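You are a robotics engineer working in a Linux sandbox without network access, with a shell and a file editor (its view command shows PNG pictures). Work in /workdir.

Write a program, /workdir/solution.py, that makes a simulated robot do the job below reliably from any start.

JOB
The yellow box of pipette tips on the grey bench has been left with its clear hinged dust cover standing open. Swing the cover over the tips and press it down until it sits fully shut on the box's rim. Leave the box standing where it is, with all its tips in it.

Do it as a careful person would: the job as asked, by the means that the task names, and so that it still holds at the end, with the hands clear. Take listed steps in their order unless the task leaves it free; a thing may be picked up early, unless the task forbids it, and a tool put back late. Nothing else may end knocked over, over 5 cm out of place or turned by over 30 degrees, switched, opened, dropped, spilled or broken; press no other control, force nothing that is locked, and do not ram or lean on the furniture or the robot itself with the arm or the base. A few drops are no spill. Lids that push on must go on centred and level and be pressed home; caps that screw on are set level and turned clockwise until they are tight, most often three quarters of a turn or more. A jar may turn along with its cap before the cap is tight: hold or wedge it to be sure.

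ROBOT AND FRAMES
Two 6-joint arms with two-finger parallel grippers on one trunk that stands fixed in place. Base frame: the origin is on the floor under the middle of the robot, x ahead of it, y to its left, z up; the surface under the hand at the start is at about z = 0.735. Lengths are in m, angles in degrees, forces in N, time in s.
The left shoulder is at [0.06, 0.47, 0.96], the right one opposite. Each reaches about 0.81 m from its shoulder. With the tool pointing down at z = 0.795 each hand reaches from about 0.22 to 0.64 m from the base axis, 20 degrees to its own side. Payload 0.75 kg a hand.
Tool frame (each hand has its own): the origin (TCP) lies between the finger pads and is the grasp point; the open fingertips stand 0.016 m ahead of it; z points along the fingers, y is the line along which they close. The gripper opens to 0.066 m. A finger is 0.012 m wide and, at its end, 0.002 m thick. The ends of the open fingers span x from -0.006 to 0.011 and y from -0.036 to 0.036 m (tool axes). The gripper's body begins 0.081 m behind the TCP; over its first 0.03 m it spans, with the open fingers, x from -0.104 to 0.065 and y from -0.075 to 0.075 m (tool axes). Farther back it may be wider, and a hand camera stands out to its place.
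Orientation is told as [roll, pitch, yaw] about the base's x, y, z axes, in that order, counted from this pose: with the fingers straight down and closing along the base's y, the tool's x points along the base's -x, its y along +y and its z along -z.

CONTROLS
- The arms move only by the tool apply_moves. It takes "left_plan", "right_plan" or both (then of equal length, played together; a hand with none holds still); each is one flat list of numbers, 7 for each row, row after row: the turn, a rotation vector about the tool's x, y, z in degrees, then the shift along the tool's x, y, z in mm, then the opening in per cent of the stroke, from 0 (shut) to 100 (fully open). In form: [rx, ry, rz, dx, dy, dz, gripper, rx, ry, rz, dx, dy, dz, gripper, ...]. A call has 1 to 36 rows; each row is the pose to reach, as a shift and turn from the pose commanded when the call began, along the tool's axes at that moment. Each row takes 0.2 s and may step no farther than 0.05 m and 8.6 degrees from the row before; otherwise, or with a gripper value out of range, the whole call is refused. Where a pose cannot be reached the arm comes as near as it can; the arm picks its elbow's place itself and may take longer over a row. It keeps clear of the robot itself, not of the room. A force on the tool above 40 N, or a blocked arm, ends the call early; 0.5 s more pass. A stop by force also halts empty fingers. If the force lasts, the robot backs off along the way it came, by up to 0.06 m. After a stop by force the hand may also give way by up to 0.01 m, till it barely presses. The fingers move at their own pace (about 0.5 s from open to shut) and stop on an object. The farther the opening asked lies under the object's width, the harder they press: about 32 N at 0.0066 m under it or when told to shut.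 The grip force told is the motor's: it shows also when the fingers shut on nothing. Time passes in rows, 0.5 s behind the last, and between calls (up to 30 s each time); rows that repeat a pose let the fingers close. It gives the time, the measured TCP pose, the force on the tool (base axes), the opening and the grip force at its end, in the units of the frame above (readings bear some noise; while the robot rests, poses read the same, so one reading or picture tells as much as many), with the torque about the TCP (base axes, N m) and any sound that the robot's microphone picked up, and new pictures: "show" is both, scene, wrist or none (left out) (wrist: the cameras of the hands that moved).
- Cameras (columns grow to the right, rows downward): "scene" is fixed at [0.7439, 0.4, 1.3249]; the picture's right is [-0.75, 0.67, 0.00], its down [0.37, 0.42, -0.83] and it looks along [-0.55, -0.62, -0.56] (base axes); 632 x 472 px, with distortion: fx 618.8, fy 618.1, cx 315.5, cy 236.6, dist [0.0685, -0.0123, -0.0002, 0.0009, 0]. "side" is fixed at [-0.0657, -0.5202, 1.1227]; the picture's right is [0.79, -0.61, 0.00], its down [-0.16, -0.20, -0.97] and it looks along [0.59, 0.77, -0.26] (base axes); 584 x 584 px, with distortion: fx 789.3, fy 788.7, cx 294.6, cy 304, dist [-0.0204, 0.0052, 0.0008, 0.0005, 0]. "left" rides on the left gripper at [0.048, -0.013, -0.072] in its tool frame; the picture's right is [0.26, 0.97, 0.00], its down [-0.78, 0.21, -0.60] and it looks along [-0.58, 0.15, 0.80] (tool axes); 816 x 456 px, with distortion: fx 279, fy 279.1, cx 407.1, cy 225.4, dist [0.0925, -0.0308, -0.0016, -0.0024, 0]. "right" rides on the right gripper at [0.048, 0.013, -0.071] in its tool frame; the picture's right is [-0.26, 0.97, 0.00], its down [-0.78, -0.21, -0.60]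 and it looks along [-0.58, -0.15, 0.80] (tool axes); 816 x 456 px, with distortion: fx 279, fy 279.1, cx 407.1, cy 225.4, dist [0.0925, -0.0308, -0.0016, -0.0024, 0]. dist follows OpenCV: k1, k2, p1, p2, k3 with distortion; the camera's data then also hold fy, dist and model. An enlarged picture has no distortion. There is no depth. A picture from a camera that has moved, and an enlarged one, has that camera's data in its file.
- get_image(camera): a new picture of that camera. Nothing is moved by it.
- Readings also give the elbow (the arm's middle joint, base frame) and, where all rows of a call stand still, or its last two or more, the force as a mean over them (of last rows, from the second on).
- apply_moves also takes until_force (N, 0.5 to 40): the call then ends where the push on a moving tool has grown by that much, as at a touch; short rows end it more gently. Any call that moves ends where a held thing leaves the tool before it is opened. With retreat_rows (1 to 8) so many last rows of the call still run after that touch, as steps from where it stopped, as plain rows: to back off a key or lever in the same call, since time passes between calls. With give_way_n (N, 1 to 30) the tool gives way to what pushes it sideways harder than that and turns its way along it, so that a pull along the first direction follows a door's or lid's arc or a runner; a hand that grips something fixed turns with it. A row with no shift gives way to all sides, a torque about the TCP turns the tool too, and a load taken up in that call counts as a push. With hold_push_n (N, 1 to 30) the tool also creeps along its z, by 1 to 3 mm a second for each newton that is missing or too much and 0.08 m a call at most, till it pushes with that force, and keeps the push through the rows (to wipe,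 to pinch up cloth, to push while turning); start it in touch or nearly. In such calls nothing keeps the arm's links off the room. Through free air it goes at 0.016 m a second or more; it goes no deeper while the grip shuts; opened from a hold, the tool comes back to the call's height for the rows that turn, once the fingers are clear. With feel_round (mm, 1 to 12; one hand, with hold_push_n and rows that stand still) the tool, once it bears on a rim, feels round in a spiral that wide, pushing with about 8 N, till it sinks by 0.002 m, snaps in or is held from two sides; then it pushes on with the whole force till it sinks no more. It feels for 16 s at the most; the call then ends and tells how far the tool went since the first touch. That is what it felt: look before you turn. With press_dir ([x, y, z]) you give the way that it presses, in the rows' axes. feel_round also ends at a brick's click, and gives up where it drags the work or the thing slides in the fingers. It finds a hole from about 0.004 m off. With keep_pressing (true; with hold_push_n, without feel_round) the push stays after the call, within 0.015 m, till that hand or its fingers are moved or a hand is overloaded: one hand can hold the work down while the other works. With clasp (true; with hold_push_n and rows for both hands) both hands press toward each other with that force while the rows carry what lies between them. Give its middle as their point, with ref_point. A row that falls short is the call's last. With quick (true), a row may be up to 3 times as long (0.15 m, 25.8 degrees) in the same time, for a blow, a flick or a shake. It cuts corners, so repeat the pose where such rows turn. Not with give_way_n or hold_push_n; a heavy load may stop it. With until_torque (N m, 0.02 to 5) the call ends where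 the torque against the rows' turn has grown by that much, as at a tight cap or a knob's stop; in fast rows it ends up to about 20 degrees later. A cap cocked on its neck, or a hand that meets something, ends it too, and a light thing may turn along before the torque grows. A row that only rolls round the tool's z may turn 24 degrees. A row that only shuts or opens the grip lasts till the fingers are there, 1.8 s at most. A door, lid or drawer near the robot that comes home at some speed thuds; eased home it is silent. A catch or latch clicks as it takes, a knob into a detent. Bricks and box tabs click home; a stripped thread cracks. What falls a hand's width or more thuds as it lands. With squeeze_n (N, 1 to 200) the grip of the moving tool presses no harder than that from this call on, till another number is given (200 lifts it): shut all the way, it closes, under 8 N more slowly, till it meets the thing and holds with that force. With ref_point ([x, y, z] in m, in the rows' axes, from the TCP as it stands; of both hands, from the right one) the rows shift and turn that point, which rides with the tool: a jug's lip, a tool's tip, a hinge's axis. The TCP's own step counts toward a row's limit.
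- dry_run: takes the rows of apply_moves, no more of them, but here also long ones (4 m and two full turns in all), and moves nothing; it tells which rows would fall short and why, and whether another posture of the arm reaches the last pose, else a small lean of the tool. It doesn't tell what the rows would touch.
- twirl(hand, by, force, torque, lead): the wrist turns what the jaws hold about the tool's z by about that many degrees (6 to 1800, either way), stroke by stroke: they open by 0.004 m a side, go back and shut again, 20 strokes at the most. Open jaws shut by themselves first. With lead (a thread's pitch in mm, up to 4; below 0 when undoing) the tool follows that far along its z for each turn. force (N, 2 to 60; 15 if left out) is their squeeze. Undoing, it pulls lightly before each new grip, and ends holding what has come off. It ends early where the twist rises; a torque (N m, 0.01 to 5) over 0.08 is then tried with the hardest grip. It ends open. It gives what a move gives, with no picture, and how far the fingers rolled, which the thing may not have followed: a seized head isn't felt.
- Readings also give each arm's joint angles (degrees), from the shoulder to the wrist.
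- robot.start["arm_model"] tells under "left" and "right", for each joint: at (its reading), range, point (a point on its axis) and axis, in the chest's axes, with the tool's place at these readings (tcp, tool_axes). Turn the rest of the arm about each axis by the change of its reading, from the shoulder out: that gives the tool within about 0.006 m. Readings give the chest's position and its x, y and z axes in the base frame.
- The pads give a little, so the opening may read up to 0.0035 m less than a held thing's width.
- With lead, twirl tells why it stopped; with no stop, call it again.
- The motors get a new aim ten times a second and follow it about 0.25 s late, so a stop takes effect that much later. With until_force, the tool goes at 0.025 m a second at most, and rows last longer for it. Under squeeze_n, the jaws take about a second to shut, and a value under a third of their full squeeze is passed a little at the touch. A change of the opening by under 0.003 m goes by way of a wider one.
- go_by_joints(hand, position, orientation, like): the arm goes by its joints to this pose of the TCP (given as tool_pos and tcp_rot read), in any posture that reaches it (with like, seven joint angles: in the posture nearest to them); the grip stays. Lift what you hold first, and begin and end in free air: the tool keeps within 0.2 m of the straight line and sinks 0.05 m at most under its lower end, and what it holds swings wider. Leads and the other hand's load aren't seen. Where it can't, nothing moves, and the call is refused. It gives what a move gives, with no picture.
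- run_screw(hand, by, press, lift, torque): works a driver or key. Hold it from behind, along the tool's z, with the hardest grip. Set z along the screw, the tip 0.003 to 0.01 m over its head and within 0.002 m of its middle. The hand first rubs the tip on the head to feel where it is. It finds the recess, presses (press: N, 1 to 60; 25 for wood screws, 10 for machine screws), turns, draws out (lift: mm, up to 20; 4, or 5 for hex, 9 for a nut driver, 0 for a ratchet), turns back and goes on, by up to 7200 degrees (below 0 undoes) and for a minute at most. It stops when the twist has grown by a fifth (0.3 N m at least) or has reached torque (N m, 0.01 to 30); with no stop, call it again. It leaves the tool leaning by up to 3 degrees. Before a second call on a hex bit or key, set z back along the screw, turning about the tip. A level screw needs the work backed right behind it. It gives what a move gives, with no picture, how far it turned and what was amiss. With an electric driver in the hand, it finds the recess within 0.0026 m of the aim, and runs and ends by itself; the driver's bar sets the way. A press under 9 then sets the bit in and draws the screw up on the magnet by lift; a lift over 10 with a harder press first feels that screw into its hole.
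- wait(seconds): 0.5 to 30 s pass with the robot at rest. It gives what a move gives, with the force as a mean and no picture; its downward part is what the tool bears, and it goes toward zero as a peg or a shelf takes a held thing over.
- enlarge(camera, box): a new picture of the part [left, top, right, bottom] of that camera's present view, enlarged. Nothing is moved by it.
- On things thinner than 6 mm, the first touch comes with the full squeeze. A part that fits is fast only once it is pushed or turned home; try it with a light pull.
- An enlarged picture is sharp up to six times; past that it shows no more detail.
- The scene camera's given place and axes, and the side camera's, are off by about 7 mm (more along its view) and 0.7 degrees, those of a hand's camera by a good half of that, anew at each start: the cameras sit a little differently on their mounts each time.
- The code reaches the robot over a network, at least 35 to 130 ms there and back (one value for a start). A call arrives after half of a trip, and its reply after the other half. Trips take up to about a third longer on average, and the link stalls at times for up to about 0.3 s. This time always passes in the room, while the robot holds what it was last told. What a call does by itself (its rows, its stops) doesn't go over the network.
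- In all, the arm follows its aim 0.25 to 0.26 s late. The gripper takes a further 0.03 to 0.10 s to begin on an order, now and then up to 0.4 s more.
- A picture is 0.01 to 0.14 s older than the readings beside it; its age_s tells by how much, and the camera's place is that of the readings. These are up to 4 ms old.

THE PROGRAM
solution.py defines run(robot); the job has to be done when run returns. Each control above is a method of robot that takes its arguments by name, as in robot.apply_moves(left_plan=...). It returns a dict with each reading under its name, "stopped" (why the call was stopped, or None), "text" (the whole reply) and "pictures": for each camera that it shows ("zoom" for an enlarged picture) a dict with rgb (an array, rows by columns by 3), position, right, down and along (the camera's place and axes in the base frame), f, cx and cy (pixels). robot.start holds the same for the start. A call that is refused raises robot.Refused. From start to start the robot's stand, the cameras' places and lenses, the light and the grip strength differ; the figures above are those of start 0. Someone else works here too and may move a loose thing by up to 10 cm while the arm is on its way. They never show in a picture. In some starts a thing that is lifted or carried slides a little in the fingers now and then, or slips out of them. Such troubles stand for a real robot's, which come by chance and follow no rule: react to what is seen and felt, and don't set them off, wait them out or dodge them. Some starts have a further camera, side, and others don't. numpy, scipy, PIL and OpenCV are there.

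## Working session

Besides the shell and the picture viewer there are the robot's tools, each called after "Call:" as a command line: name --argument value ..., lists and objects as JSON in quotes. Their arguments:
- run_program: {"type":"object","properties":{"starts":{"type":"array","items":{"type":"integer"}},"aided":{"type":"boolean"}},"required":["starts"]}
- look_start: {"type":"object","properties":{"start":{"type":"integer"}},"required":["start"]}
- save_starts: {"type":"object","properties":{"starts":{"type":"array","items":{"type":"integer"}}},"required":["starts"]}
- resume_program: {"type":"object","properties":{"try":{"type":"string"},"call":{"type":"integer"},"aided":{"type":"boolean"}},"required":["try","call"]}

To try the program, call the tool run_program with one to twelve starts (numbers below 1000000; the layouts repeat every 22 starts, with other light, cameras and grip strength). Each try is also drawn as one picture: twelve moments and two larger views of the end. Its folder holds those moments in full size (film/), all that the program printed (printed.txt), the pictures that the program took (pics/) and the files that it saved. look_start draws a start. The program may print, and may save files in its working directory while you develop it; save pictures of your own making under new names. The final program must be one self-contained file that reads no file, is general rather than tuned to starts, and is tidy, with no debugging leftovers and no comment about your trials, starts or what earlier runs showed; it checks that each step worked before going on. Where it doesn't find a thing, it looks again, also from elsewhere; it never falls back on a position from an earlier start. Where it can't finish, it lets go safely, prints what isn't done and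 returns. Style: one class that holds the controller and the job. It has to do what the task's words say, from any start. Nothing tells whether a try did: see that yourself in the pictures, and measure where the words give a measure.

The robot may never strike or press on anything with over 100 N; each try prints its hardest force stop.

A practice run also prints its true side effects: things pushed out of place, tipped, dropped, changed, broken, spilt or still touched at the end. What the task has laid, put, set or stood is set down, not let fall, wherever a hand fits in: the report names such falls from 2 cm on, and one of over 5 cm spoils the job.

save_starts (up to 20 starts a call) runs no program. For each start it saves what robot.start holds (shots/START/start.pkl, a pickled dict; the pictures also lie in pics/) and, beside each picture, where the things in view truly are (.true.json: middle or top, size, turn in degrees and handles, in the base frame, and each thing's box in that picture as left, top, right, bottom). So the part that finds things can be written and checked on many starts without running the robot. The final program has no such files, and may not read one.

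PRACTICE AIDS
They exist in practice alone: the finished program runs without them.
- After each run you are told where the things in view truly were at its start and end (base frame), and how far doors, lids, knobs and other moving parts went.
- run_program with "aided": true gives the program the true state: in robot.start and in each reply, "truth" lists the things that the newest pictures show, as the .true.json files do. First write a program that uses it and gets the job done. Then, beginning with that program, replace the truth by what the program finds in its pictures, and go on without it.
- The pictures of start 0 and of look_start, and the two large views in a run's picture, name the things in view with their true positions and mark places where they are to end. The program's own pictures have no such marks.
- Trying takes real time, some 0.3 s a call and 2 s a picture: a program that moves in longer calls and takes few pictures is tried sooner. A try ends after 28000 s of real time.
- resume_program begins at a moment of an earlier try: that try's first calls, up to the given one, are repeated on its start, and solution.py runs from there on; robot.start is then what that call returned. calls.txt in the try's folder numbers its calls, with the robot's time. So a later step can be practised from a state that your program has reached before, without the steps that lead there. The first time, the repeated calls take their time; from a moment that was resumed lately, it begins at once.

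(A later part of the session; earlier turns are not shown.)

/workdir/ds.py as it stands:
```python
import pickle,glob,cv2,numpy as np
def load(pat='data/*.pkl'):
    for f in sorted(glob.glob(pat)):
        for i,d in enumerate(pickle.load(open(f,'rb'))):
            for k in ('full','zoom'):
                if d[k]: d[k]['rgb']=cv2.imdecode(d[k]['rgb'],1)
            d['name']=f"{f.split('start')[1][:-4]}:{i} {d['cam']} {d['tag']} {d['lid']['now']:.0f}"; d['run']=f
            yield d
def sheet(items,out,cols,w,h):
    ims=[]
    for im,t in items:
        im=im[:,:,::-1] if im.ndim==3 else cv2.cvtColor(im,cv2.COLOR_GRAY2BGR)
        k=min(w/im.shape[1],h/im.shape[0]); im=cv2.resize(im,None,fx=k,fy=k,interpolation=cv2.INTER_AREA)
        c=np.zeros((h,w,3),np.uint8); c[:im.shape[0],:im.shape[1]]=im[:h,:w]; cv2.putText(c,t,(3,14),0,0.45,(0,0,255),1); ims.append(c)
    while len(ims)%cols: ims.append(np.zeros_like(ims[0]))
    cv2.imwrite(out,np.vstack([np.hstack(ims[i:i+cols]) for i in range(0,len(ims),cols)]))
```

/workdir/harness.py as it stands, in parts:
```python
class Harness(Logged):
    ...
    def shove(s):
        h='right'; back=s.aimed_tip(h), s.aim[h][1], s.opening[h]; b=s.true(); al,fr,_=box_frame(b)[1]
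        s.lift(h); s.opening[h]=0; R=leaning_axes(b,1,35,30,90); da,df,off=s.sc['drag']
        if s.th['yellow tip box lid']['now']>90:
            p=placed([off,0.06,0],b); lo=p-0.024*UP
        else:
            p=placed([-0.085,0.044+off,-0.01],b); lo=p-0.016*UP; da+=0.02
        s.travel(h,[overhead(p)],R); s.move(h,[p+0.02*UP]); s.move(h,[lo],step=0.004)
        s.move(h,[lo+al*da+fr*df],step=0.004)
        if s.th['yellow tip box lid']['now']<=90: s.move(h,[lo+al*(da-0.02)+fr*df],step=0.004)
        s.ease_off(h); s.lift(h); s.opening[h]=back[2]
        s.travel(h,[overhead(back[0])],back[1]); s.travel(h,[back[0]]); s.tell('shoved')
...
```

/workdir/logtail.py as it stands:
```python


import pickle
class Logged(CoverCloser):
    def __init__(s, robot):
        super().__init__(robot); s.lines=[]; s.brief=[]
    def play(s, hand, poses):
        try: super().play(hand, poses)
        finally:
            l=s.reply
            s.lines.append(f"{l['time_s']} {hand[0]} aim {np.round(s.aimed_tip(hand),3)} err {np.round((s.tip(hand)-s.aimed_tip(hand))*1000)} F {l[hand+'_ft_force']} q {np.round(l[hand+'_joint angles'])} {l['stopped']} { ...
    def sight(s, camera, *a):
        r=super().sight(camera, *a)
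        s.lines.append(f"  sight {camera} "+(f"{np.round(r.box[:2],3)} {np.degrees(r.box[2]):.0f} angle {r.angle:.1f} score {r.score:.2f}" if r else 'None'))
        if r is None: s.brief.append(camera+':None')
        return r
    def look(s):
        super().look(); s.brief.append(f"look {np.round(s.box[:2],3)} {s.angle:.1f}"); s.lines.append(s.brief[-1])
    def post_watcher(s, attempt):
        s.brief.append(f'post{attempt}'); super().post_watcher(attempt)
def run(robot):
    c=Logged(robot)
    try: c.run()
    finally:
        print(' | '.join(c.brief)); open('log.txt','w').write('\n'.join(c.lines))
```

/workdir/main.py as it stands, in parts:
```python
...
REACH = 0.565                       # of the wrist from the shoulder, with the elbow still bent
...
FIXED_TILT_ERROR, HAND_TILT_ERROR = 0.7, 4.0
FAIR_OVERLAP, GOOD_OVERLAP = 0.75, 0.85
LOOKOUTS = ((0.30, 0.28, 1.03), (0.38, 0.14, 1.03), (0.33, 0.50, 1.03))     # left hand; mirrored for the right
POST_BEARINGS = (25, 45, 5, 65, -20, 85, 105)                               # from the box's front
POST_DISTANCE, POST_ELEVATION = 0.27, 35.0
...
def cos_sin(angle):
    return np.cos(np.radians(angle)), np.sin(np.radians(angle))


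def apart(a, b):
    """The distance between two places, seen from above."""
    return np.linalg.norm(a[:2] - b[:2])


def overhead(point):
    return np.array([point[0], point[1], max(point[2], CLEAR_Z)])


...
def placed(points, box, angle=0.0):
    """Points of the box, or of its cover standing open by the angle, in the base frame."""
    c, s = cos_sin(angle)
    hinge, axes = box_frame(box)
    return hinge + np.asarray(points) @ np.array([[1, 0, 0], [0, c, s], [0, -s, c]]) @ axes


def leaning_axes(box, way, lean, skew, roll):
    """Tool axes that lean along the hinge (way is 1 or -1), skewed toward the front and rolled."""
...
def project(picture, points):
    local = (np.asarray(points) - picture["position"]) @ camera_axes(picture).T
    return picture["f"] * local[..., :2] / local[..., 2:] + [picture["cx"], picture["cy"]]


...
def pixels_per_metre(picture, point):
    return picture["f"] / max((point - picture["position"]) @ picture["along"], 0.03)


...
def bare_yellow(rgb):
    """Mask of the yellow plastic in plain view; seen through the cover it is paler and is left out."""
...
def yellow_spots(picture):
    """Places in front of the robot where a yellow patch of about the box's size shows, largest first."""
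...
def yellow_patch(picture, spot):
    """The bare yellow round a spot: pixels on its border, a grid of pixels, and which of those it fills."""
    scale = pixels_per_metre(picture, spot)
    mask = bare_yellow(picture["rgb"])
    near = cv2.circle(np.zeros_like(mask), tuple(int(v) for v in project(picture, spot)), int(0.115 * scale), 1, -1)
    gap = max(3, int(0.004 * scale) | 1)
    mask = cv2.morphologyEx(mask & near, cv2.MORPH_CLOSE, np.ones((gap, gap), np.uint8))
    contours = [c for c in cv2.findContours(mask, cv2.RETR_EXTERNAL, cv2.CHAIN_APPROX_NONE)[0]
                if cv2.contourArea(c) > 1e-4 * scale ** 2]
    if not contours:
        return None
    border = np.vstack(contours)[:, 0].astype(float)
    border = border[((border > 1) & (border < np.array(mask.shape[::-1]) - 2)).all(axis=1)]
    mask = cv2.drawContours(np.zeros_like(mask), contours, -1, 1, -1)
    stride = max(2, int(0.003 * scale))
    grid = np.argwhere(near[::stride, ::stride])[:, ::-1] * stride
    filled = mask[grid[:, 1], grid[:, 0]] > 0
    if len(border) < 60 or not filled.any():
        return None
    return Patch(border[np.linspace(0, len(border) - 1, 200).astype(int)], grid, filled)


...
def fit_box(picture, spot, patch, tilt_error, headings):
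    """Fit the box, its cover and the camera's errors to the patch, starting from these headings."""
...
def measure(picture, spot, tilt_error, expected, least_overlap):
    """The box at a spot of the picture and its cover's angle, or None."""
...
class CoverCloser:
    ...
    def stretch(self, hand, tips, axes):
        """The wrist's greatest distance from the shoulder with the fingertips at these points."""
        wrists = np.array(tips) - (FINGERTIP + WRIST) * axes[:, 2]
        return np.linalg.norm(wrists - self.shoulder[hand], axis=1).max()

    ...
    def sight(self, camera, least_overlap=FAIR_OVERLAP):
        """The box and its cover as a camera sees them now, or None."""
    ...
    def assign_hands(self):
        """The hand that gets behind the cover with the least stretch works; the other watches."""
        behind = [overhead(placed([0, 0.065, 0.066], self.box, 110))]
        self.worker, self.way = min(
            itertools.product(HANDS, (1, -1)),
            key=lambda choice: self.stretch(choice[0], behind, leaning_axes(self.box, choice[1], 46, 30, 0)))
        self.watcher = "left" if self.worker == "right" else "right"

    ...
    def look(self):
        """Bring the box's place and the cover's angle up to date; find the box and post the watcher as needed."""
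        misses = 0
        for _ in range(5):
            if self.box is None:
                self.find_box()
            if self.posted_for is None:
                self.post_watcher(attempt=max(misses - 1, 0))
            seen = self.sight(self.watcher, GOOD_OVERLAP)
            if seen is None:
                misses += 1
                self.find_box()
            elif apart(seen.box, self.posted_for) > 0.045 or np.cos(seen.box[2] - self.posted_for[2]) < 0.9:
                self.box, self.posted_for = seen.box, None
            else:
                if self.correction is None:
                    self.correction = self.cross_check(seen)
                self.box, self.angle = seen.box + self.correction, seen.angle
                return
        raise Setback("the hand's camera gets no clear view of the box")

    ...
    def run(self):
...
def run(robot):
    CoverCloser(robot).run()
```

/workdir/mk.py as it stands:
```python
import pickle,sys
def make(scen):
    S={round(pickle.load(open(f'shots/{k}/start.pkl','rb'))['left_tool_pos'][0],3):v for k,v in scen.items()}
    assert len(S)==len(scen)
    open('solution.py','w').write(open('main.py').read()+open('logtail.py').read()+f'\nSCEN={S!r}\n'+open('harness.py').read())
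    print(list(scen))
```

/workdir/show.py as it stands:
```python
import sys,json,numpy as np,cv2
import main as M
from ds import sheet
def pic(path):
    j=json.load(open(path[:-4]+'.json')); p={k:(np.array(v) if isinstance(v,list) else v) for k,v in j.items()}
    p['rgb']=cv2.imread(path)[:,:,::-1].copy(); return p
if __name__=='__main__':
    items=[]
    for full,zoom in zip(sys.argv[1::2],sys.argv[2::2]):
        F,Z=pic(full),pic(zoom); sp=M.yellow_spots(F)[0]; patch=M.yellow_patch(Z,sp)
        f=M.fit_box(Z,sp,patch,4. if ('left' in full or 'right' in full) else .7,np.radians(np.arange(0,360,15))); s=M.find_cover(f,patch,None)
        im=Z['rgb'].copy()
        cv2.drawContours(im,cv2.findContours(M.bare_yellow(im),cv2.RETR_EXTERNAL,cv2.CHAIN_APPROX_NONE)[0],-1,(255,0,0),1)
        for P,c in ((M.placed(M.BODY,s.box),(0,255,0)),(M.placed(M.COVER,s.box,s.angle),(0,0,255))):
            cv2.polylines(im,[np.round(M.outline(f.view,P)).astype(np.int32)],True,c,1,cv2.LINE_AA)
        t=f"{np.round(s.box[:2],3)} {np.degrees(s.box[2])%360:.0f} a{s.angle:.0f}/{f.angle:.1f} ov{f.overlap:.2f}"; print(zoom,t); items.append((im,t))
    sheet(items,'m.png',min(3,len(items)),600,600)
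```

Call:
run_program --starts '[22,25,23,21]' --aided true

```text
start 22: the program ran to its end; ended at 98 s after 228 calls; force stops 0; side effects: tips tip was pushed out of place; tips tip was pushed out of place; tips tip was pushed out of place; tips tip was pushed out of place; tips tip was pushed out of place; tips tip was pushed out of place; picture: runs/013_start22/film.png
truly, at the start (base frame, m): yellow tip box lid middle [0.507, -0.069, 0.819], turned to 110.5 degrees (shut 0.0, open 125.0); medium pipette tip middle [0.399, -0.03, 0.767], turned -135.0 degrees; medium pipette tip middle [0.405, -0.037, 0.767], turned -135.0 degrees; medium pipette tip middle [0.412, -0.043, 0.767], turned -135.0 degrees; medium pipette tip middle [0.418, -0.049, 0.767], turned -135.0 degrees; medium pipette tip middle [0.424, -0.056, 0.767], turned -135.0 degrees; medium pipette tip middle [0.431, -0.062, 0.767], turned -135.0 degrees; pipette tip box middle [0.456, -0.018, 0.758], turned -135.0 degrees; medium pipette tip middle [0.437, -0.069, 0.767], turned -135.0 degrees; medium pipette tip middle [0.443, -0.075, 0.767], turned -135.0 degrees; plate lid middle [0.682, 0.032, 0.752], turned -139.0 degrees
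truly, at the end (base frame, m): yellow tip box lid middle [0.585, -0.076, 0.813], turned to 121.4 degrees (shut 0.0, open 125.0); medium pipette tip middle [0.468, -0.107, 0.767], turned -99.0 degrees; medium pipette tip middle [0.477, -0.109, 0.767], turned -99.0 degrees; medium pipette tip middle [0.486, -0.11, 0.767], turned -99.0 degrees; pipette tip box middle [0.508, -0.064, 0.758], turned -99.0 degrees; medium pipette tip middle [0.495, -0.111, 0.767], turned -99.0 degrees; medium pipette tip middle [0.504, -0.113, 0.767], turned -99.0 degrees; medium pipette tip middle [0.513, -0.114, 0.767], turned -99.0 degrees; medium pipette tip middle [0.522, -0.116, 0.767], turned -99.0 degrees; medium pipette tip middle [0.53, -0.117, 0.767], turned -99.0 degrees; plate lid middle [0.682, 0.032, 0.752], turned -139.0 degrees; cracked plate middle [0.682, 0.032, 0.745], turned -139.0 degrees; plate lid middle [0.799, 0.163, 0.752], turned -130.0 degrees
truly, parts that move: yellow tip box lid turns from 0 (shut) to 125 (open) degrees: 110.5 at the start, 110.5 to 121.4 on the way, 121.4 at the end
{'turn': 180}
solution.py:703: RuntimeWarning: invalid value encountered in arccos
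  z=s.aim[s.worker][1][:,2]; s.brief.append(f"{s.worker}{s.way} lean {np.degrees(np.arccos(-z[2])):.0f}")
Setback: the hand does not reach the cover.
Setback: the hand does not reach the cover.
Setback: the hand does not reach the cover.
Setback: the hand does not reach the cover.
Setback: the hand does not reach the cover.
Setback: the hand does not reach the cover.
Setback: the hand does not reach the cover.
Setback: the hand does not reach the cover.
Setback: the hand does not reach the cover.
Setback: the hand does not reach the cover.
Not done: the cover is not known to be shut; the hand does not reach the cover.
TRUE turned [ 0.508 -0.064] 171 lid 121.4 | post0 | look [ 0.512 -0.067] 120.0 | right1 lean nan | look [ 0.512 -0.067] 117.0 | right1 lean nan | look [ 0.512 -0.067] 117.0 | right1 lean nan | look [ 0.512 -0.068] 117.0 | right1 lean nan | look [ 0.512 -0.068] 120.0 | right1 lean nan | look [ 0.513 -0.067] 120.0 | right1 lean nan | look [ 0.512 -0.067] 115.5 | right1 lean nan | look [ 0.512 -0.068] 120.0 | right1 lean nan | look [ 0.512 -0.068] 120.0 | right1 lean nan | look [ 0.512 -0.068] 120.0 | right1 lean nan | TRUE end [ 0.508 -0.064] 171 lid 121.4

start 25: the program ran to its end; ended at 145 s after 103 calls; force stops 0; side effects: tips tip was pushed out of place; tips tip was pushed out of place; tips tip was pushed out of place; tips tip was pushed out of place; tips tip was pushed out of place; tips tip was pushed out of place; picture: runs/013_start25/film.png
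truly, at the start (base frame, m): yellow tip box lid middle [0.507, -0.069, 0.819], turned to 110.5 degrees (shut 0.0, open 125.0); medium pipette tip middle [0.443, -0.075, 0.767], turned -135.0 degrees; medium pipette tip middle [0.437, -0.069, 0.767], turned -135.0 degrees; medium pipette tip middle [0.431, -0.062, 0.767], turned -135.0 degrees; medium pipette tip middle [0.424, -0.056, 0.767], turned -135.0 degrees; medium pipette tip middle [0.418, -0.049, 0.767], turned -135.0 degrees; medium pipette tip middle [0.412, -0.043, 0.767], turned -135.0 degrees; medium pipette tip middle [0.405, -0.037, 0.767], turned -135.0 degrees; medium pipette tip middle [0.399, -0.03, 0.767], turned -135.0 degrees; pipette tip box middle [0.456, -0.018, 0.758], turned -135.0 degrees
truly, at the end (base frame, m): yellow tip box lid middle [0.516, -0.053, 0.795], turned to -0.0 degrees (shut 0.0, open 125.0); medium pipette tip middle [0.467, -0.056, 0.767], turned -171.0 degrees; medium pipette tip middle [0.466, -0.047, 0.767], turned -172.0 degrees; medium pipette tip middle [0.469, -0.065, 0.767], turned -171.0 degrees; medium pipette tip middle [0.465, -0.038, 0.767], turned -172.0 degrees; medium pipette tip middle [0.47, -0.074, 0.767], turned -171.0 degrees; medium pipette tip middle [0.463, -0.03, 0.767], turned -172.0 degrees; medium pipette tip middle [0.471, -0.083, 0.767], turned -171.0 degrees; medium pipette tip middle [0.473, -0.092, 0.767], turned -171.0 degrees; pipette tip box middle [0.516, -0.054, 0.758], turned -171.0 degrees; plate lid middle [0.682, 0.032, 0.752], turned -139.0 degrees; cracked plate middle [0.682, 0.032, 0.745], turned -139.0 degrees; plate lid middle [0.799, 0.163, 0.752], turned -130.0 degrees; six-well plate middle [0.799, 0.163,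 0.745], turned -130.0 degrees; lab sponge middle [0.919, 0.0, 0.751]
truly, parts that move: yellow tip box lid turns from 0 (shut) to 125 (open) degrees: 110.5 at the start, -0 to 119.6 on the way, -0 at the end
{'turn': 90, 'noside': 1}
The cover is pressed shut.
TRUE turned [ 0.517 -0.059] 98 lid 119.6 | post0 | look [ 0.52  -0.068] 106.5 | right1 lean 46 | look [ 0.52  -0.064] 39.0 | right1 lean 40 | look [ 0.519 -0.062] -0.8 | TRUE end [ 0.516 -0.054] 99 lid -0.0

start 23: the program ran to its end; ended at 165 s after 144 calls; force stops 0; side effects: tips tip was pushed out of place; tips tip was pushed out of place; tips tip was pushed out of place; tips tip was pushed out of place; tips tip was pushed out of place; tips tip was pushed out of place; picture: runs/013_start23/film.png
truly, at the start (base frame, m): yellow tip box lid middle [0.472, 0.037, 0.819], turned to 110.5 degrees (shut 0.0, open 125.0); medium pipette tip middle [0.408, 0.031, 0.767], turned -135.0 degrees; medium pipette tip middle [0.402, 0.037, 0.767], turned -135.0 degrees; medium pipette tip middle [0.395, 0.044, 0.767], turned -135.0 degrees; medium pipette tip middle [0.389, 0.05, 0.767], turned -135.0 degrees; medium pipette tip middle [0.383, 0.057, 0.767], turned -135.0 degrees; medium pipette tip middle [0.376, 0.063, 0.767], turned -135.0 degrees; medium pipette tip middle [0.37, 0.069, 0.767], turned -135.0 degrees; medium pipette tip middle [0.363, 0.076, 0.767], turned -135.0 degrees; pipette tip box middle [0.421, 0.088, 0.758], turned -135.0 degrees; plate lid middle [0.647, 0.138, 0.752], turned -139.0 degrees; cracked plate middle [0.647, 0.138, 0.745], turned -139.0 degrees
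truly, at the end (base frame, m): yellow tip box lid middle [0.561, 0.032, 0.795], turned to -0.0 degrees (shut 0.0, open 125.0); medium pipette tip middle [0.58, -0.015, 0.767], turned -51.0 degrees; medium pipette tip middle [0.587, -0.009, 0.767], turned -51.0 degrees; medium pipette tip middle [0.573, -0.02, 0.767], turned -51.0 degrees; medium pipette tip middle [0.594, -0.004, 0.767], turned -51.0 degrees; medium pipette tip middle [0.566, -0.026, 0.767], turned -51.0 degrees; medium pipette tip middle [0.601, 0.002, 0.767], turned -51.0 degrees; medium pipette tip middle [0.609, 0.008, 0.767], turned -51.0 degrees; medium pipette tip middle [0.616, 0.013, 0.767], turned -51.0 degrees; pipette tip box middle [0.561, 0.032, 0.758], turned -51.0 degrees; plate lid middle [0.647, 0.138, 0.752], turned -139.0 degrees; cracked plate middle [0.647, 0.138, 0.745], turned -139.0 degrees; plate lid middle [0.764, 0.269, 0.752], turned -130.0 degrees; six-well plate middle [0.764, 0.269, 0.745], turned -130.0 degrees; lab sponge middle [0.884, 0.106, 0.751]
truly, parts that move: yellow tip box lid turns from 0 (shut) to 125 (open) degrees: 110.5 at the start, -0 to 125 on the way, -0 at the end
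{'turn': 225}
The cover is pressed shut.
TRUE turned [0.563 0.033] 217 lid 125.0 | scene:None | post0 | right:None | scene:None | post0 | right:None | scene:None | post1 | right:None | scene:None | post2 | scene:None | look [0.567 0.03 ] 121.5 | left-1 lean 64 | look [0.563 0.027] 16.5 | left-1 lean 46 | look [0.563 0.028] -1.2 | TRUE end [0.561 0.032] 219 lid -0.0

start 21: the program crashed; ended at 51 s after 44 calls; force stops 1, the hardest at 40 N; side effects: tips tip was pushed out of place; tips tip was pushed out of place; tips was pushed out of place; tips tip was pushed out of place; tips tip was pushed out of place; tips tip was pushed out of place; picture: runs/013_start21/film.png
truly, at the start (base frame, m): yellow tip box lid middle [0.507, 0.002, 0.819], turned to 110.5 degrees (shut 0.0, open 125.0); medium pipette tip middle [0.443, -0.004, 0.767], turned -135.0 degrees; medium pipette tip middle [0.437, 0.002, 0.767], turned -135.0 degrees; medium pipette tip middle [0.431, 0.009, 0.767], turned -135.0 degrees; medium pipette tip middle [0.424, 0.015, 0.767], turned -135.0 degrees; medium pipette tip middle [0.418, 0.021, 0.767], turned -135.0 degrees; medium pipette tip middle [0.412, 0.028, 0.767], turned -135.0 degrees; medium pipette tip middle [0.405, 0.034, 0.767], turned -135.0 degrees; medium pipette tip middle [0.399, 0.04, 0.767], turned -135.0 degrees; pipette tip box middle [0.456, 0.053, 0.758], turned -135.0 degrees; plate lid middle [0.682, 0.103, 0.752], turned -139.0 degrees
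truly, at the end (base frame, m): yellow tip box lid middle [0.523, -0.096, 0.813], turned to 121.1 degrees (shut 0.0, open 125.0); medium pipette tip middle [0.502, 0.023, 0.767], turned 166.0 degrees; medium pipette tip middle [0.5, 0.014, 0.767], turned 166.0 degrees; medium pipette tip middle [0.498, 0.006, 0.767], turned 166.0 degrees; medium pipette tip middle [0.496, -0.003, 0.767], turned 166.0 degrees; medium pipette tip middle [0.494, -0.012, 0.767], turned 166.0 degrees; medium pipette tip middle [0.491, -0.021, 0.767], turned 166.0 degrees; pipette tip box middle [0.542, -0.02, 0.758], turned 166.0 degrees; medium pipette tip middle [0.489, -0.029, 0.767], turned 166.0 degrees; medium pipette tip middle [0.487, -0.038, 0.767], turned 166.0 degrees; cracked plate middle [0.682, 0.103, 0.745], turned -139.0 degrees; plate lid middle [0.799, 0.234, 0.752], turned -130.0 degrees; six-well plate middle [0.799, 0.234, 0.745], turned -130.0 degrees; lab sponge middle [0.919, 0.071, 0.751]
truly, parts that move: yellow tip box lid turns from 0 (shut) to 125 (open) degrees: 110.5 at the start, 110.5 to 121.1 on the way, 121.1 at the end
{'turn': 55}

Traceback (most recent call last):
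  File "solution.py", line 708, in run
    if 'turn' in sc: c.turn(sc['turn'])
                     ~~~~~~^^^^^^^^^^^^
  File "solution.py", line 689, in turn
    s.move(h,[p+F*L],step=0.005); s.move(h,[p+F*(L-0.03)],step=0.01); s.lift(h)
                                  ~~~~~~^^^^^^^^^^^^^^^^^^^^^^^^^^^^
  File "solution.py", line 393, in move
    self.play(hand, poses[first:first + MOST_ROWS])
    ~~~~~~~~~^^^^^^^^^^^^^^^^^^^^^^^^^^^^^^^^^^^^^^
  File "solution.py", line 631, in play
    try: super().play(hand, poses)
         ~~~~~~~~~~~~^^^^^^^^^^^^^
  File "solution.py", line 400, in play
    raise Setback(f"the {hand} hand was stopped: {self.reply['stopped']}")
<run_path>.Setback: the left hand was stopped: stopped in row 4 (left hand): the force on the tool passed its limit at 40 N (the readings are from after the stop); the commanded pose is now the measured one
```

```bash
cd /workdir; export OMP_NUM_THREADS=1 OPENBLAS_NUM_THREADS=1; sed -n '/sight/,$p' runs/013_start23/log.txt | cut -c1-150 | head -32; python3 - <<'E'
import glob,os,subprocess
fs=sorted(glob.glob('runs/013_start23/pics/*.png')); a=[]
for x,y in zip(fs,fs[1:]):
    if x.endswith('right.png') and y.endswith('zoom.png'): a+=[x,y]
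subprocess.run(['python3','show.py']+a[:12])
E
python3 - <<'E'
import pickle
from main import *
class Rb: start=pickle.load(open('shots/0/start.pkl','rb'))
c=CoverCloser(Rb)
for L in ((.456,-.018),(.421,.088),(.456,.053)):
  for r in (.05,.1):
    o=[]
    for a in range(0,360,30):
        c.box=np.r_[L+r*np.array(cos_sin(a)),np.radians(135)]; c.assign_hands()
        P=lambda an,u,h:placed([.012*c.way,u,h],c.box,an)
        sw=[overhead(P(110,.065,.066)),P(110,.065,.066),P(70,.07,.026),P(35,.065,.026)]
        best=min((max(c.stretch(c.worker,sw,leaning_axes(c.box,c.way,46+m,30-l,0)),REACH),l,m) for l in (0,10,20) for m in (0,6,12,18,24))
        o.append(f"{a}:{c.worker[0]}{best[0]*1000:.0f}/{46+best[2]}/{30-best[1]}")
    print(L,r,*o)
E
```

```text
  sight scene None
  sight side [0.557 0.027] 217 angle 124.5 score 2.81
95.5 r aim [ 0.496 -0.089  0.89 ] err [ -1.   0. -10.] F [14.7, 12.0, -1.4] q [ 36.  31.   0.  84.  22.  40. -55.] None []
  sight right None
  sight scene None
  sight side [0.557 0.027] 217 angle 124.5 score 3.06
101.1 r aim [ 0.496 -0.089  0.931] err [ -2.  -1. -18.] F [-1.0, -0.8, -8.2] q [ 36.  28.   0.  81.  20.  45. -52.] None []
102.4 r aim [ 0.496 -0.089  0.89 ] err [-1.  0. 10.] F [2.6, 1.0, 5.9] q [ 36.  28.   0.  85.  22.  39. -55.] None []
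  sight right None
  sight scene None
  sight side [0.558 0.027] 217 angle 124.5 score 3.06
107.6 r aim [ 0.496 -0.089  0.931] err [ -5.  -1. -20.] F [-0.5, -0.4, -8.2] q [ 36.  28.   0.  82.  20.  44. -52.] None []
109.0 r aim [ 0.54  -0.103  0.89 ] err [-2.  3.  3.] F [-18.2, -8.4, -0.2] q [ 29.  40.   0.  65.  31.  58. -81.] None []
  sight right None
  sight scene None
  sight side [0.557 0.027] 217 angle 124.5 score 3.06
113.7 r aim [ 0.54  -0.103  0.931] err [ -3.   1. -20.] F [-1.5, 0.0, -7.8] q [ 29.  40.   0.  61.  29.  64. -78.] None []
115.8 r aim [ 0.46  -0.061  0.89 ] err [1. 2. 8.] F [1.8, 1.9, 5.5] q [46. 26.  0. 89. -4. 32. -8.] None []
  sight right [0.573 0.032] 214 angle 121.5 score 3.56
  sight scene None
  sight side [0.558 0.027] 217 angle 124.5 score 3.07
look [0.567 0.03 ] 121.5
122.7 l aim [0.685 0.096 0.931] err [0. 2. 1.] F [-28.5, 8.4, 0.6] q [ 20.  57.   0.  42.  62.  47. -76.] None []
  sight right [0.572 0.03 ] 214 angle 121.5 score 3.60
125.3 l aim [0.685 0.096 0.79 ] err [-3.  0.  3.] F [-26.2, 11.3, 9.4] q [ 20.  70.   0.  43.  75.  42. -95.] None []
  sight right [0.573 0.03 ] 214 angle 121.5 score 3.62
133.5 l aim [0.578 0.023 0.832] err [ 1.  1. -7.] F [11.4, -5.8, -3.5] q [  31.   52.    0.   73.   97.   31. -116.] None []
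135.1 l aim [0.613 0.047 0.931] err [ -4.   1. -30.] F [-2.9, -0.1, -8.2] q [ 28.  47.   0.  67.  74.  36. -90.] None []
  sight right [0.569 0.029] 216 angle 16.5 score 3.39
look [0.563 0.027] 16.5
138.9 l aim [0.566 0.029 0.931] err [ 1.  3. -4.] F [-19.6, 11.9, -3.2] q [32. 45.  0. 56. 39. 50. 30.] None []
  sight right [0.569 0.029] 216 angle 16.5 score 3.35
runs/013_start23/pics/089_zoom.png [0.571 0.034] 214 a66/28.1 ov0.69
runs/013_start23/pics/099_zoom.png [0.57  0.035] 214 a123/29.9 ov0.81
runs/013_start23/pics/109_zoom.png [0.57  0.036] 34 a0/0.2 ov0.85
runs/013_start23/pics/120_zoom.png [0.573 0.032] 214 a122/28.9 ov0.92
runs/013_start23/pics/129_zoom.png [0.572 0.03 ] 214 a122/29.2 ov0.93
runs/013_start23/pics/133_zoom.png [0.573 0.03 ] 214 a122/29.0 ov0.93
(0.456, -0.018) 0.05 0:r565/46/30 30:r565/52/30 60:r565/46/30 90:r565/46/30 120:r565/46/30 150:r565/46/30 180:r565/46/30 210:r565/46/30 240:r565/46/30 270:r565/46/30 300:r565/46/30 330:r565/46/30
(0.456, -0.018) 0.1 0:r565/58/20 30:r565/64/20 60:r565/70/30 90:r565/52/30 120:r565/46/30 150:r565/46/30 180:r565/46/30 210:r565/46/30 240:r565/46/30 270:r565/46/30 300:r565/46/30 330:r565/58/30
(0.421, 0.088) 0.05 0:r565/58/30 30:r565/64/30 60:r565/58/30 90:r565/52/30 120:r565/46/30 150:r565/46/30 180:r565/46/30 210:r565/46/30 240:r565/46/30 270:r565/46/30 300:r565/46/30 330:r565/52/30
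(0.421, 0.088) 0.1 0:r565/70/20 30:r565/70/10 60:r574/70/10 90:r565/70/20 120:r565/52/30 150:r565/46/30 180:r565/46/30 210:r565/46/30 240:r565/46/30 270:r565/46/30 300:r565/46/30 330:r565/58/30
(0.456, 0.053) 0.05 0:r565/64/30 30:r565/70/30 60:r565/64/30 90:r565/58/30 120:r565/46/30 150:r565/46/30 180:r565/46/30 210:r565/46/30 240:r565/46/30 270:r565/46/30 300:r565/46/30 330:r565/52/30
(0.456, 0.053) 0.1 0:r565/64/10 30:r571/70/10 60:r566/70/10 90:r565/64/20 120:r565/52/30 150:r565/46/30 180:r565/46/30 210:r565/46/30 240:r565/46/30 270:r565/46/30 300:r565/46/30 330:r565/58/20
```

View /workdir/m.png

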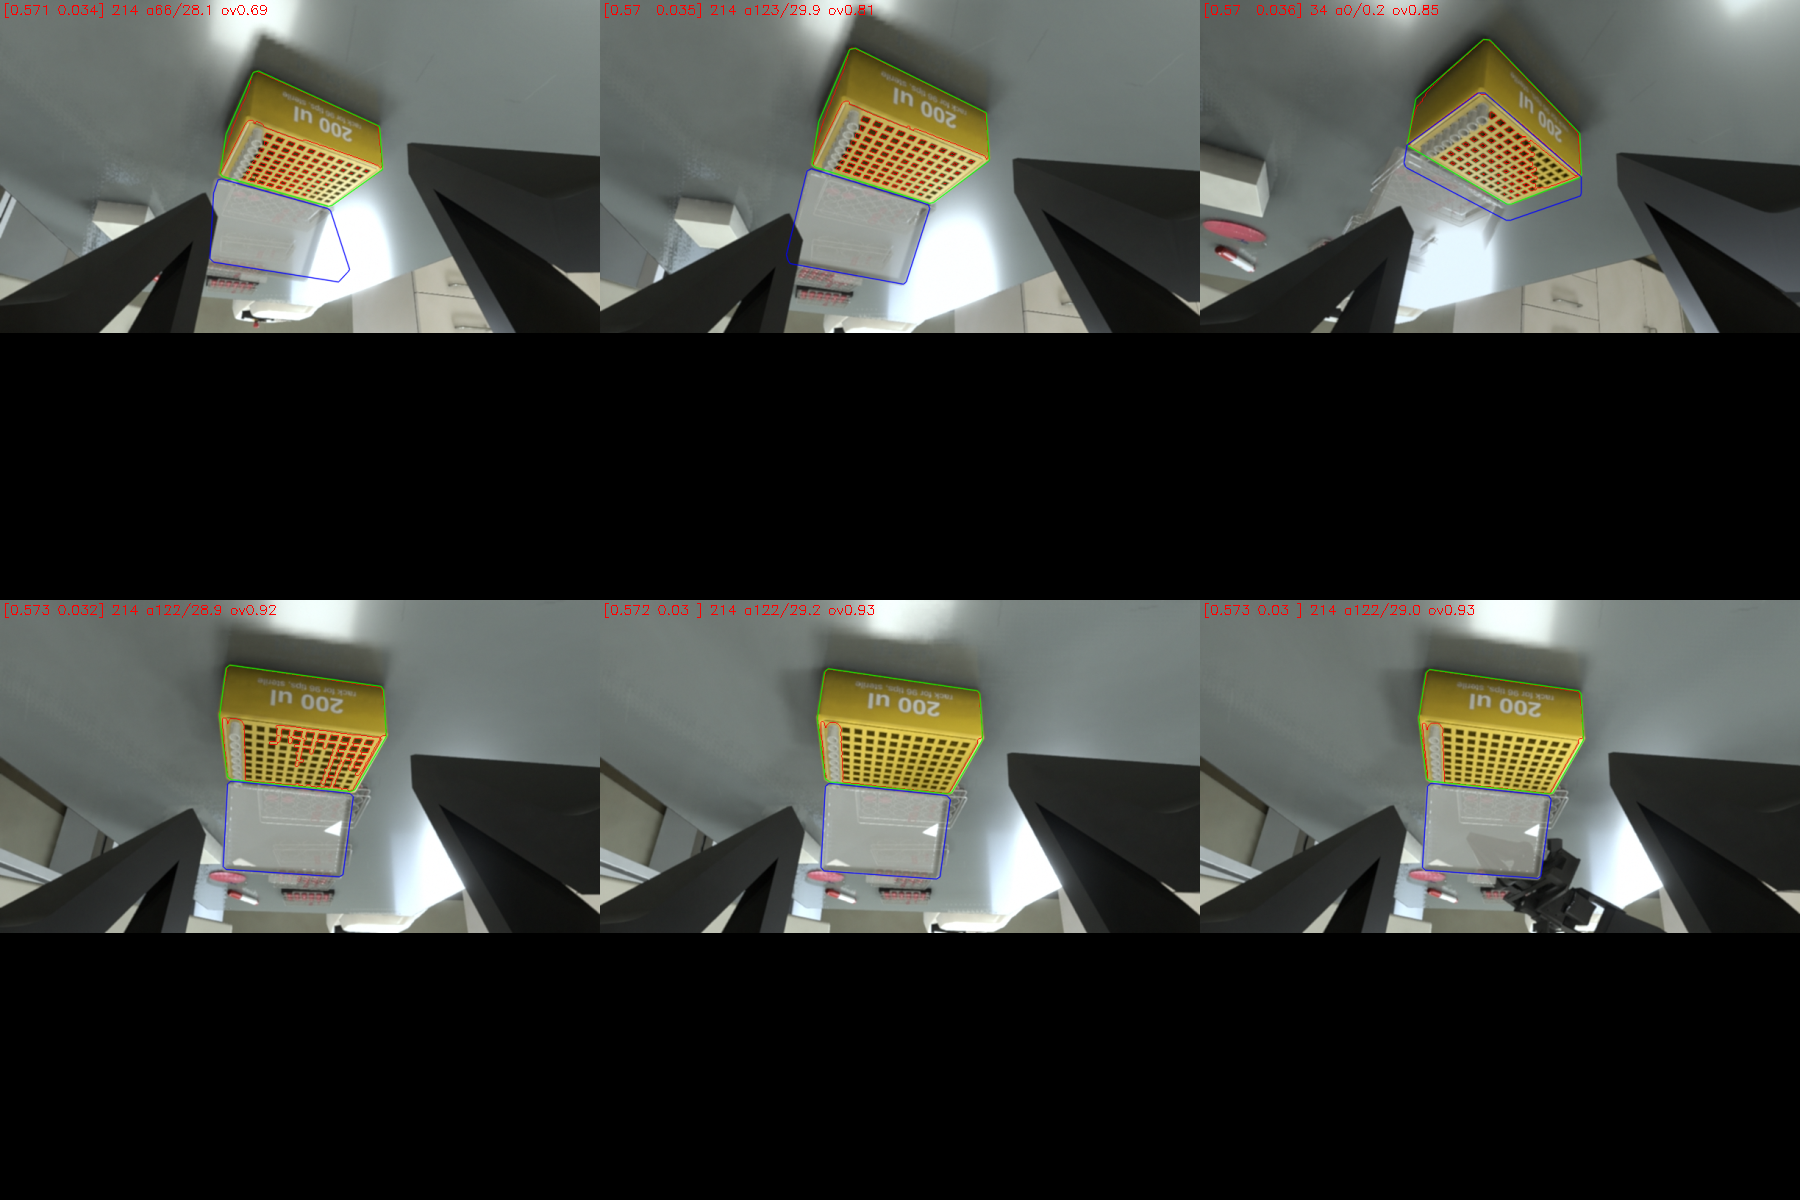

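```bash
cd /workdir; export OMP_NUM_THREADS=1 OPENBLAS_NUM_THREADS=1; cat > t2.py <<'E'
import glob,numpy as np,cv2
from main import *
from show import pic
from ds import sheet,load
def open_tray(rgb,scale):
    hue,sat,val=cv2.split(cv2.cvtColor(cv2.GaussianBlur(rgb.astype(np.float32)/255,(0,0),1.0),cv2.COLOR_RGB2HSV))
    k=int(0.008*scale)|1; kernel=cv2.getStructuringElement(cv2.MORPH_ELLIPSE,(k,k))
    yellowish=((hue>34)&(hue<64)&(sat>0.3)).astype(np.uint8)
    ratio=val/np.maximum(cv2.morphologyEx(val,cv2.MORPH_CLOSE,kernel),1e-3)
    holes=(ratio<0.55).astype(np.uint8)&cv2.morphologyEx(yellowish,cv2.MORPH_CLOSE,kernel)
    return cv2.morphologyEx(holes,cv2.MORPH_CLOSE,kernel),ratio
items=[]
def add(F,Z,t):
    sp=yellow_spots(F)[0]; sc=pixels_per_metre(Z,sp); m,r=open_tray(Z['rgb'],sc); b=bare_yellow(Z['rgb'])
    u,v=project(Z,sp).astype(int); k=int(.085*sc); sl=np.s_[max(v-k,0):v+k,max(u-k,0):u+k]
    im=Z['rgb'].copy(); o=im.copy(); o[b>0]=(255,255,0); o[(m>0)&(b==0)]=(255,0,0)
    items.append((im[sl],t)); items.append((o[sl],''))
fs=sorted(glob.glob('runs/013_start23/pics/*.png'))
for x,y in [(x,y) for x,y in zip(fs,fs[1:]) if x.endswith('right.png') and y.endswith('zoom.png')]:
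    if y[-12:-9] not in('129','133','099'): add(pic(x),pic(y),y[-12:])
for n in ('101','105'): add(pic(f'runs/010_start{n}/pics/003_side.png'),pic(f'runs/010_start{n}/pics/004_zoom.png'),n)
for d in load():
    if d['name'].split()[0] in('1:8','1:11','1:17','4:1','4:11','6:11','6:17','8:1','7:0','14:11','7:17','3:14'): add(d['full'],d['zoom'],d['name'])
sheet(items,'m.png',8,225,225)
E
python3 t2.py
```

```text
(no output)
```

View /workdir/m.png

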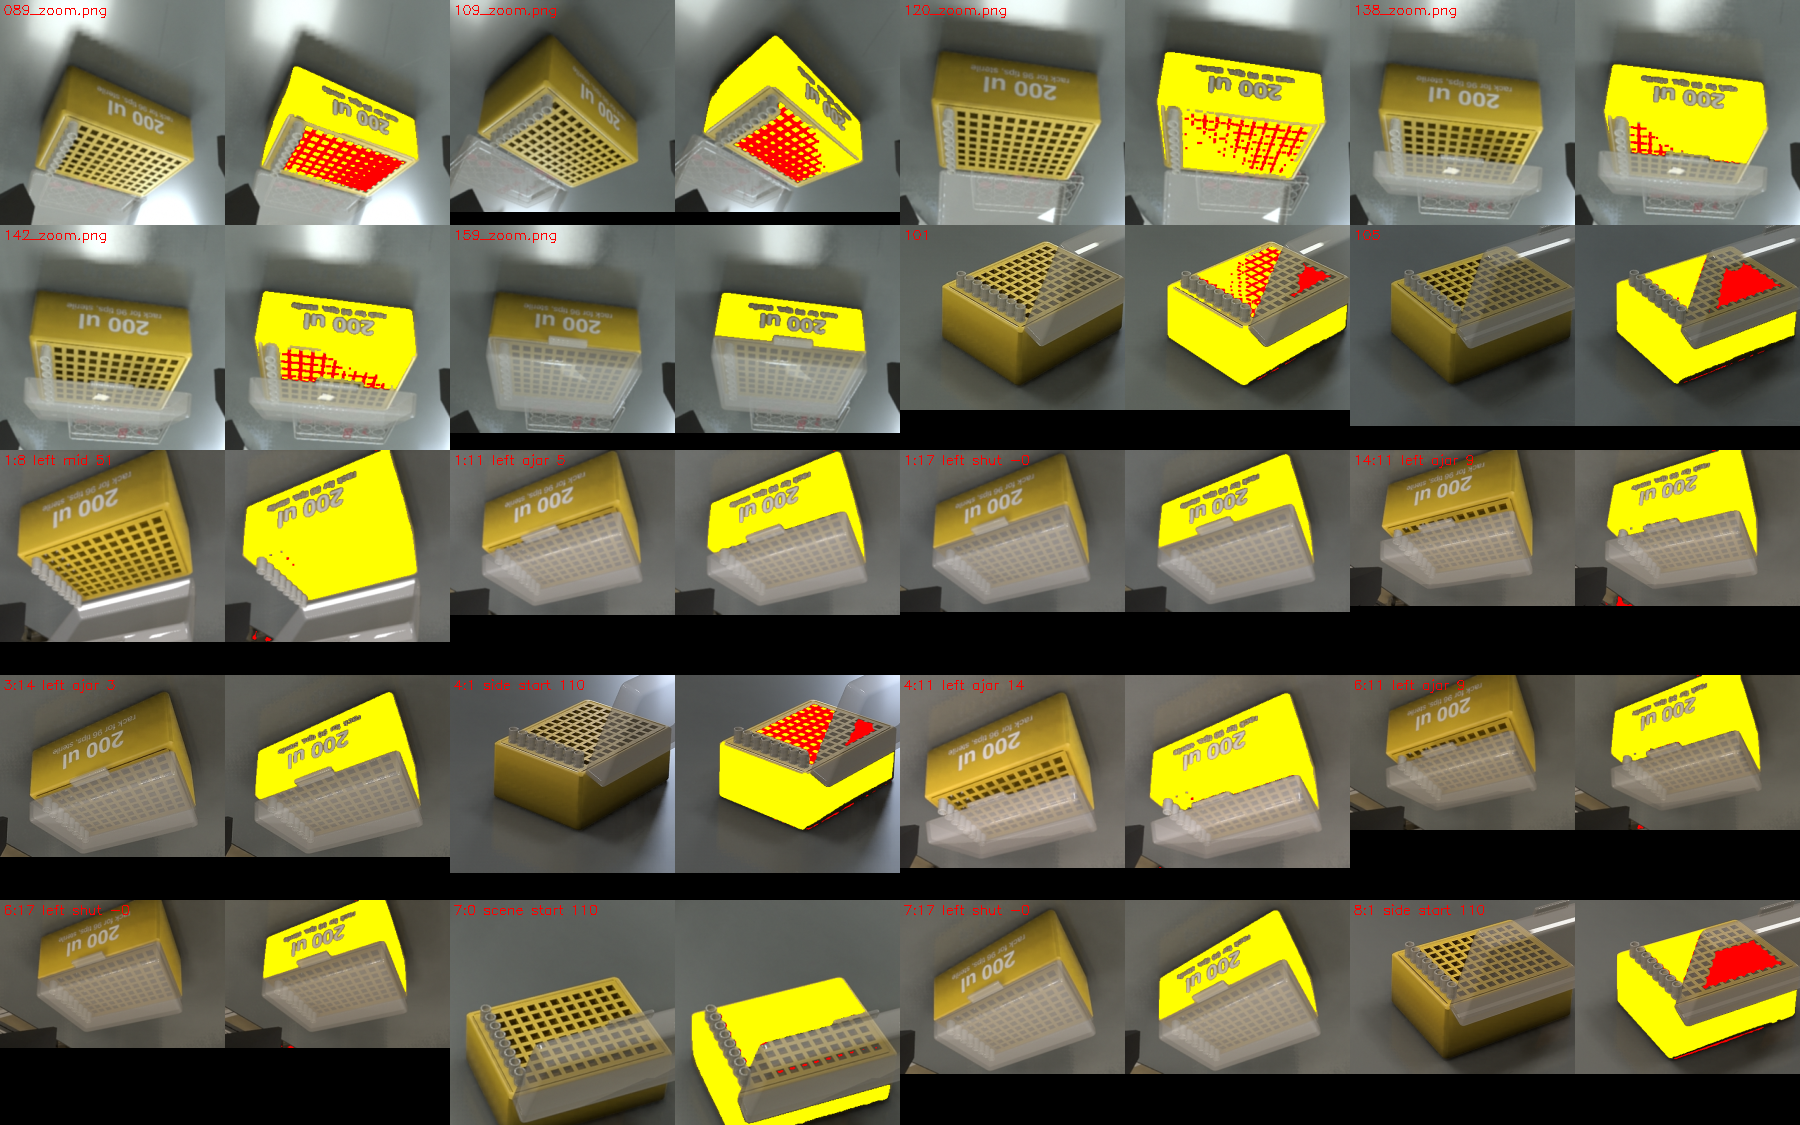

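```bash
cd /workdir; export OMP_NUM_THREADS=1 OPENBLAS_NUM_THREADS=1; python3 - <<'E'
s=open('main.py').read()
a='''    gap = max(3, int(0.004 * scale) | 1)
    mask = cv2.morphologyEx(mask & near, cv2.MORPH_CLOSE, np.ones((gap, gap), np.uint8))
'''
b='''    # Glare pales the tray but not its holes, so gaps as wide as those between the holes are closed.
    gap = max(3, int(WIDEST_GAP * scale) | 1)
    mask = cv2.morphologyEx(mask & near, cv2.MORPH_CLOSE, cv2.getStructuringElement(cv2.MORPH_ELLIPSE, (gap, gap)))
'''
assert a in s
s=s.replace(a,b).replace("FAIR_OVERLAP, GOOD_OVERLAP = 0.75, 0.85\n","FAIR_OVERLAP, GOOD_OVERLAP = 0.75, 0.85\nWIDEST_GAP = 0.012\n")
open('main.py','w').write(s)
E
cat > t3.py <<'E'
import sys,glob,numpy as np,main as M
from main import *
from show import pic
from ds import load
from multiprocessing import Pool
def cases():
    for d in load():
        if d['zoom'] and (d['cam']=='left' and d['tag']!='behind' or d['tag']=='start'):
            yield d['name'].split()[0],d['cam']=='left',d['full'],d['zoom'],np.r_[d['box']['centre'][:2],np.radians(d['box']['yaw']-90)],d['lid']['now']
    fs=sorted(glob.glob('runs/013_start23/pics/*.png'))
    for (x,y),a in zip([(x,y) for x,y in zip(fs,fs[1:]) if x.endswith('right.png') and y.endswith('zoom.png')],[125]*6+[17,17,0]):
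        yield 'g'+y[-12:-9],True,pic(x),pic(y),np.r_[.563,.033,np.radians(217)],a
    for n in ('101','105'): yield n,False,pic(f'runs/010_start{n}/pics/003_side.png'),pic(f'runs/010_start{n}/pics/004_zoom.png'),np.r_[.456,.053,np.radians(135)],110.5
def one(c):
    n,hand,F,Z,T,lid=c; sp=yellow_spots(F)[0]; out=[]
    for g in (0.005,0.009,0.013):
        M.WIDEST_GAP=g
        s=measure(Z,sp,4. if hand else .7,T+[0,0,.04] if hand else None,0)
        p=yellow_patch(Z,sp); f=fit_box(Z,sp,p,4. if hand else .7,[s.box[2]])
        out.append((s.angle,apart(s.box,T)*1000,f.overlap,np.cos(s.box[2]-T[2])))
    return n,hand,lid,np.array(out)
if __name__=='__main__':
    np.set_printoptions(precision=2,suppress=True,linewidth=200)
    with Pool(2) as P: R=list(P.imap(one,cases()))
    for name,sel in (('fixed',lambda r:not r[1]),('open',lambda r:r[1] and r[2]>100 and r[0][0]!='g'),('mid',lambda r:r[1] and 10<r[2]<100),('ajar',lambda r:r[1] and .6<r[2]<=10),('shut',lambda r:r[1] and r[2]<=.6)):
        A=np.array([r[3]-[r[2],0,0,0] for r in R if sel(r)])
        print(name,len(A),'angle err min',A[:,:,0].min(0),'max',A[:,:,0].max(0),'pos',A[:,:,1].mean(0),A[:,:,1].max(0),'ov min',A[:,:,2].min(0),'cos',A[:,:,3].min(0))
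    for r in R:
        if r[0][0]=='g': print(r[0],r[2],r[3][:,0],r[3][:,2])
E
time python3 t3.py
```

```text
fixed 26 angle err min [-7. -7. -7.] max [2. 2. 2.] pos [10.13  9.98  9.97] [22.32 21.88 22.3 ] ov min [0.76 0.77 0.78] cos [1. 1. 1.]
open 12 angle err min [-4.  -5.5 -5.5] max [-2.5 -2.5 -2.5] pos [10.39 10.93 10.59] [18.87 18.92 18.52] ov min [0.95 0.95 0.95] cos [1. 1. 1.]
mid 16 angle err min [-1.7 -1.7 -1.7] max [ 1.4  1.4 -0.1] pos [10.2  10.4  10.66] [19.17 19.29 19.29] ov min [0.92 0.92 0.93] cos [1. 1. 1.]
ajar 15 angle err min [-0.84 -0.77 -0.8 ] max [0.29 0.23 0.25] pos [10.6  10.53 10.63] [19.94 20.02 19.92] ov min [0.94 0.94 0.94] cos [1. 1. 1.]
shut 20 angle err min [-1.3  -1.19 -1.16] max [-0.15 -0.08 -0.17] pos [10.59 10.53 10.43] [19.3  19.22 19.22] ov min [0.93 0.93 0.92] cos [1. 1. 1.]
g089 125 [64.5 66.  66. ] [0.8  0.81 0.82]
g099 125 [123. 123. 123.] [0.81 0.84 0.85]
g109 125 [  0.55 124.5  124.5 ] [0.83 0.82 0.82]
g120 125 [121.5 121.5 121.5] [0.92 0.92 0.92]
g129 125 [121.5 121.5 121.5] [0.93 0.93 0.93]
g133 125 [120.  121.5 121.5] [0.93 0.93 0.98]
g138 17 [16.5 16.5 16.5] [0.92 0.93 0.93]
g142 17 [16.5 16.5 16.5] [0.92 0.92 0.93]
g159 0 [-1.16 -1.16 -1.16] [0.95 0.95 0.95]
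real	3m37.784s
user	7m2.259s
sys	0m4.474s
```

```bash
cd /workdir; python3 - <<'E'
s=open('main.py').read()
def rep(a,b,n=1):
    global s
    assert s.count(a)==n,a
    s=s.replace(a,b)
rep("WIDEST_GAP = 0.012\n","")
rep("int(WIDEST_GAP * scale)","int(0.012 * scale)")
rep('''        for _ in range(5):
''','''        for _ in range(7):
''')
rep('''            seen = self.sight(self.watcher, GOOD_OVERLAP)
            if seen is None:
''','''            seen = self.sight(self.watcher, GOOD_OVERLAP if misses < 4 else FAIR_OVERLAP)
            if seen is None:
''')
rep('''        seen = self.sight(self.watcher, GOOD_OVERLAP)
        if seen is None or''','''        seen = self.sight(self.watcher)
        if seen is None or''')
open('main.py','w').write(s)
s=open('harness.py').read()
rep("R=leaning_axes(b,1,35,30,90)","R=leaning_axes(b,1,s.sc.get('lean',35),s.sc.get('skew',30),90)")
rep("np.arccos(-z[2])","np.arccos(np.clip(-z[2],-1,1))")
open('harness.py','w').write(s)
from mk import make
make({18:dict(at=1,drag=(0.105,0,0),lean=62,skew=10,noside=1),19:dict(at=1,drag=(0.075,-0.075,0),lean=58,skew=5),24:dict(at=2,drag=(0.075,0.07,0),lean=58,skew=20,noside=1),31:dict(at=1,drag=(-0.06,-0.07,0))})
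E
```

```text
[18, 19, 24, 31]
```

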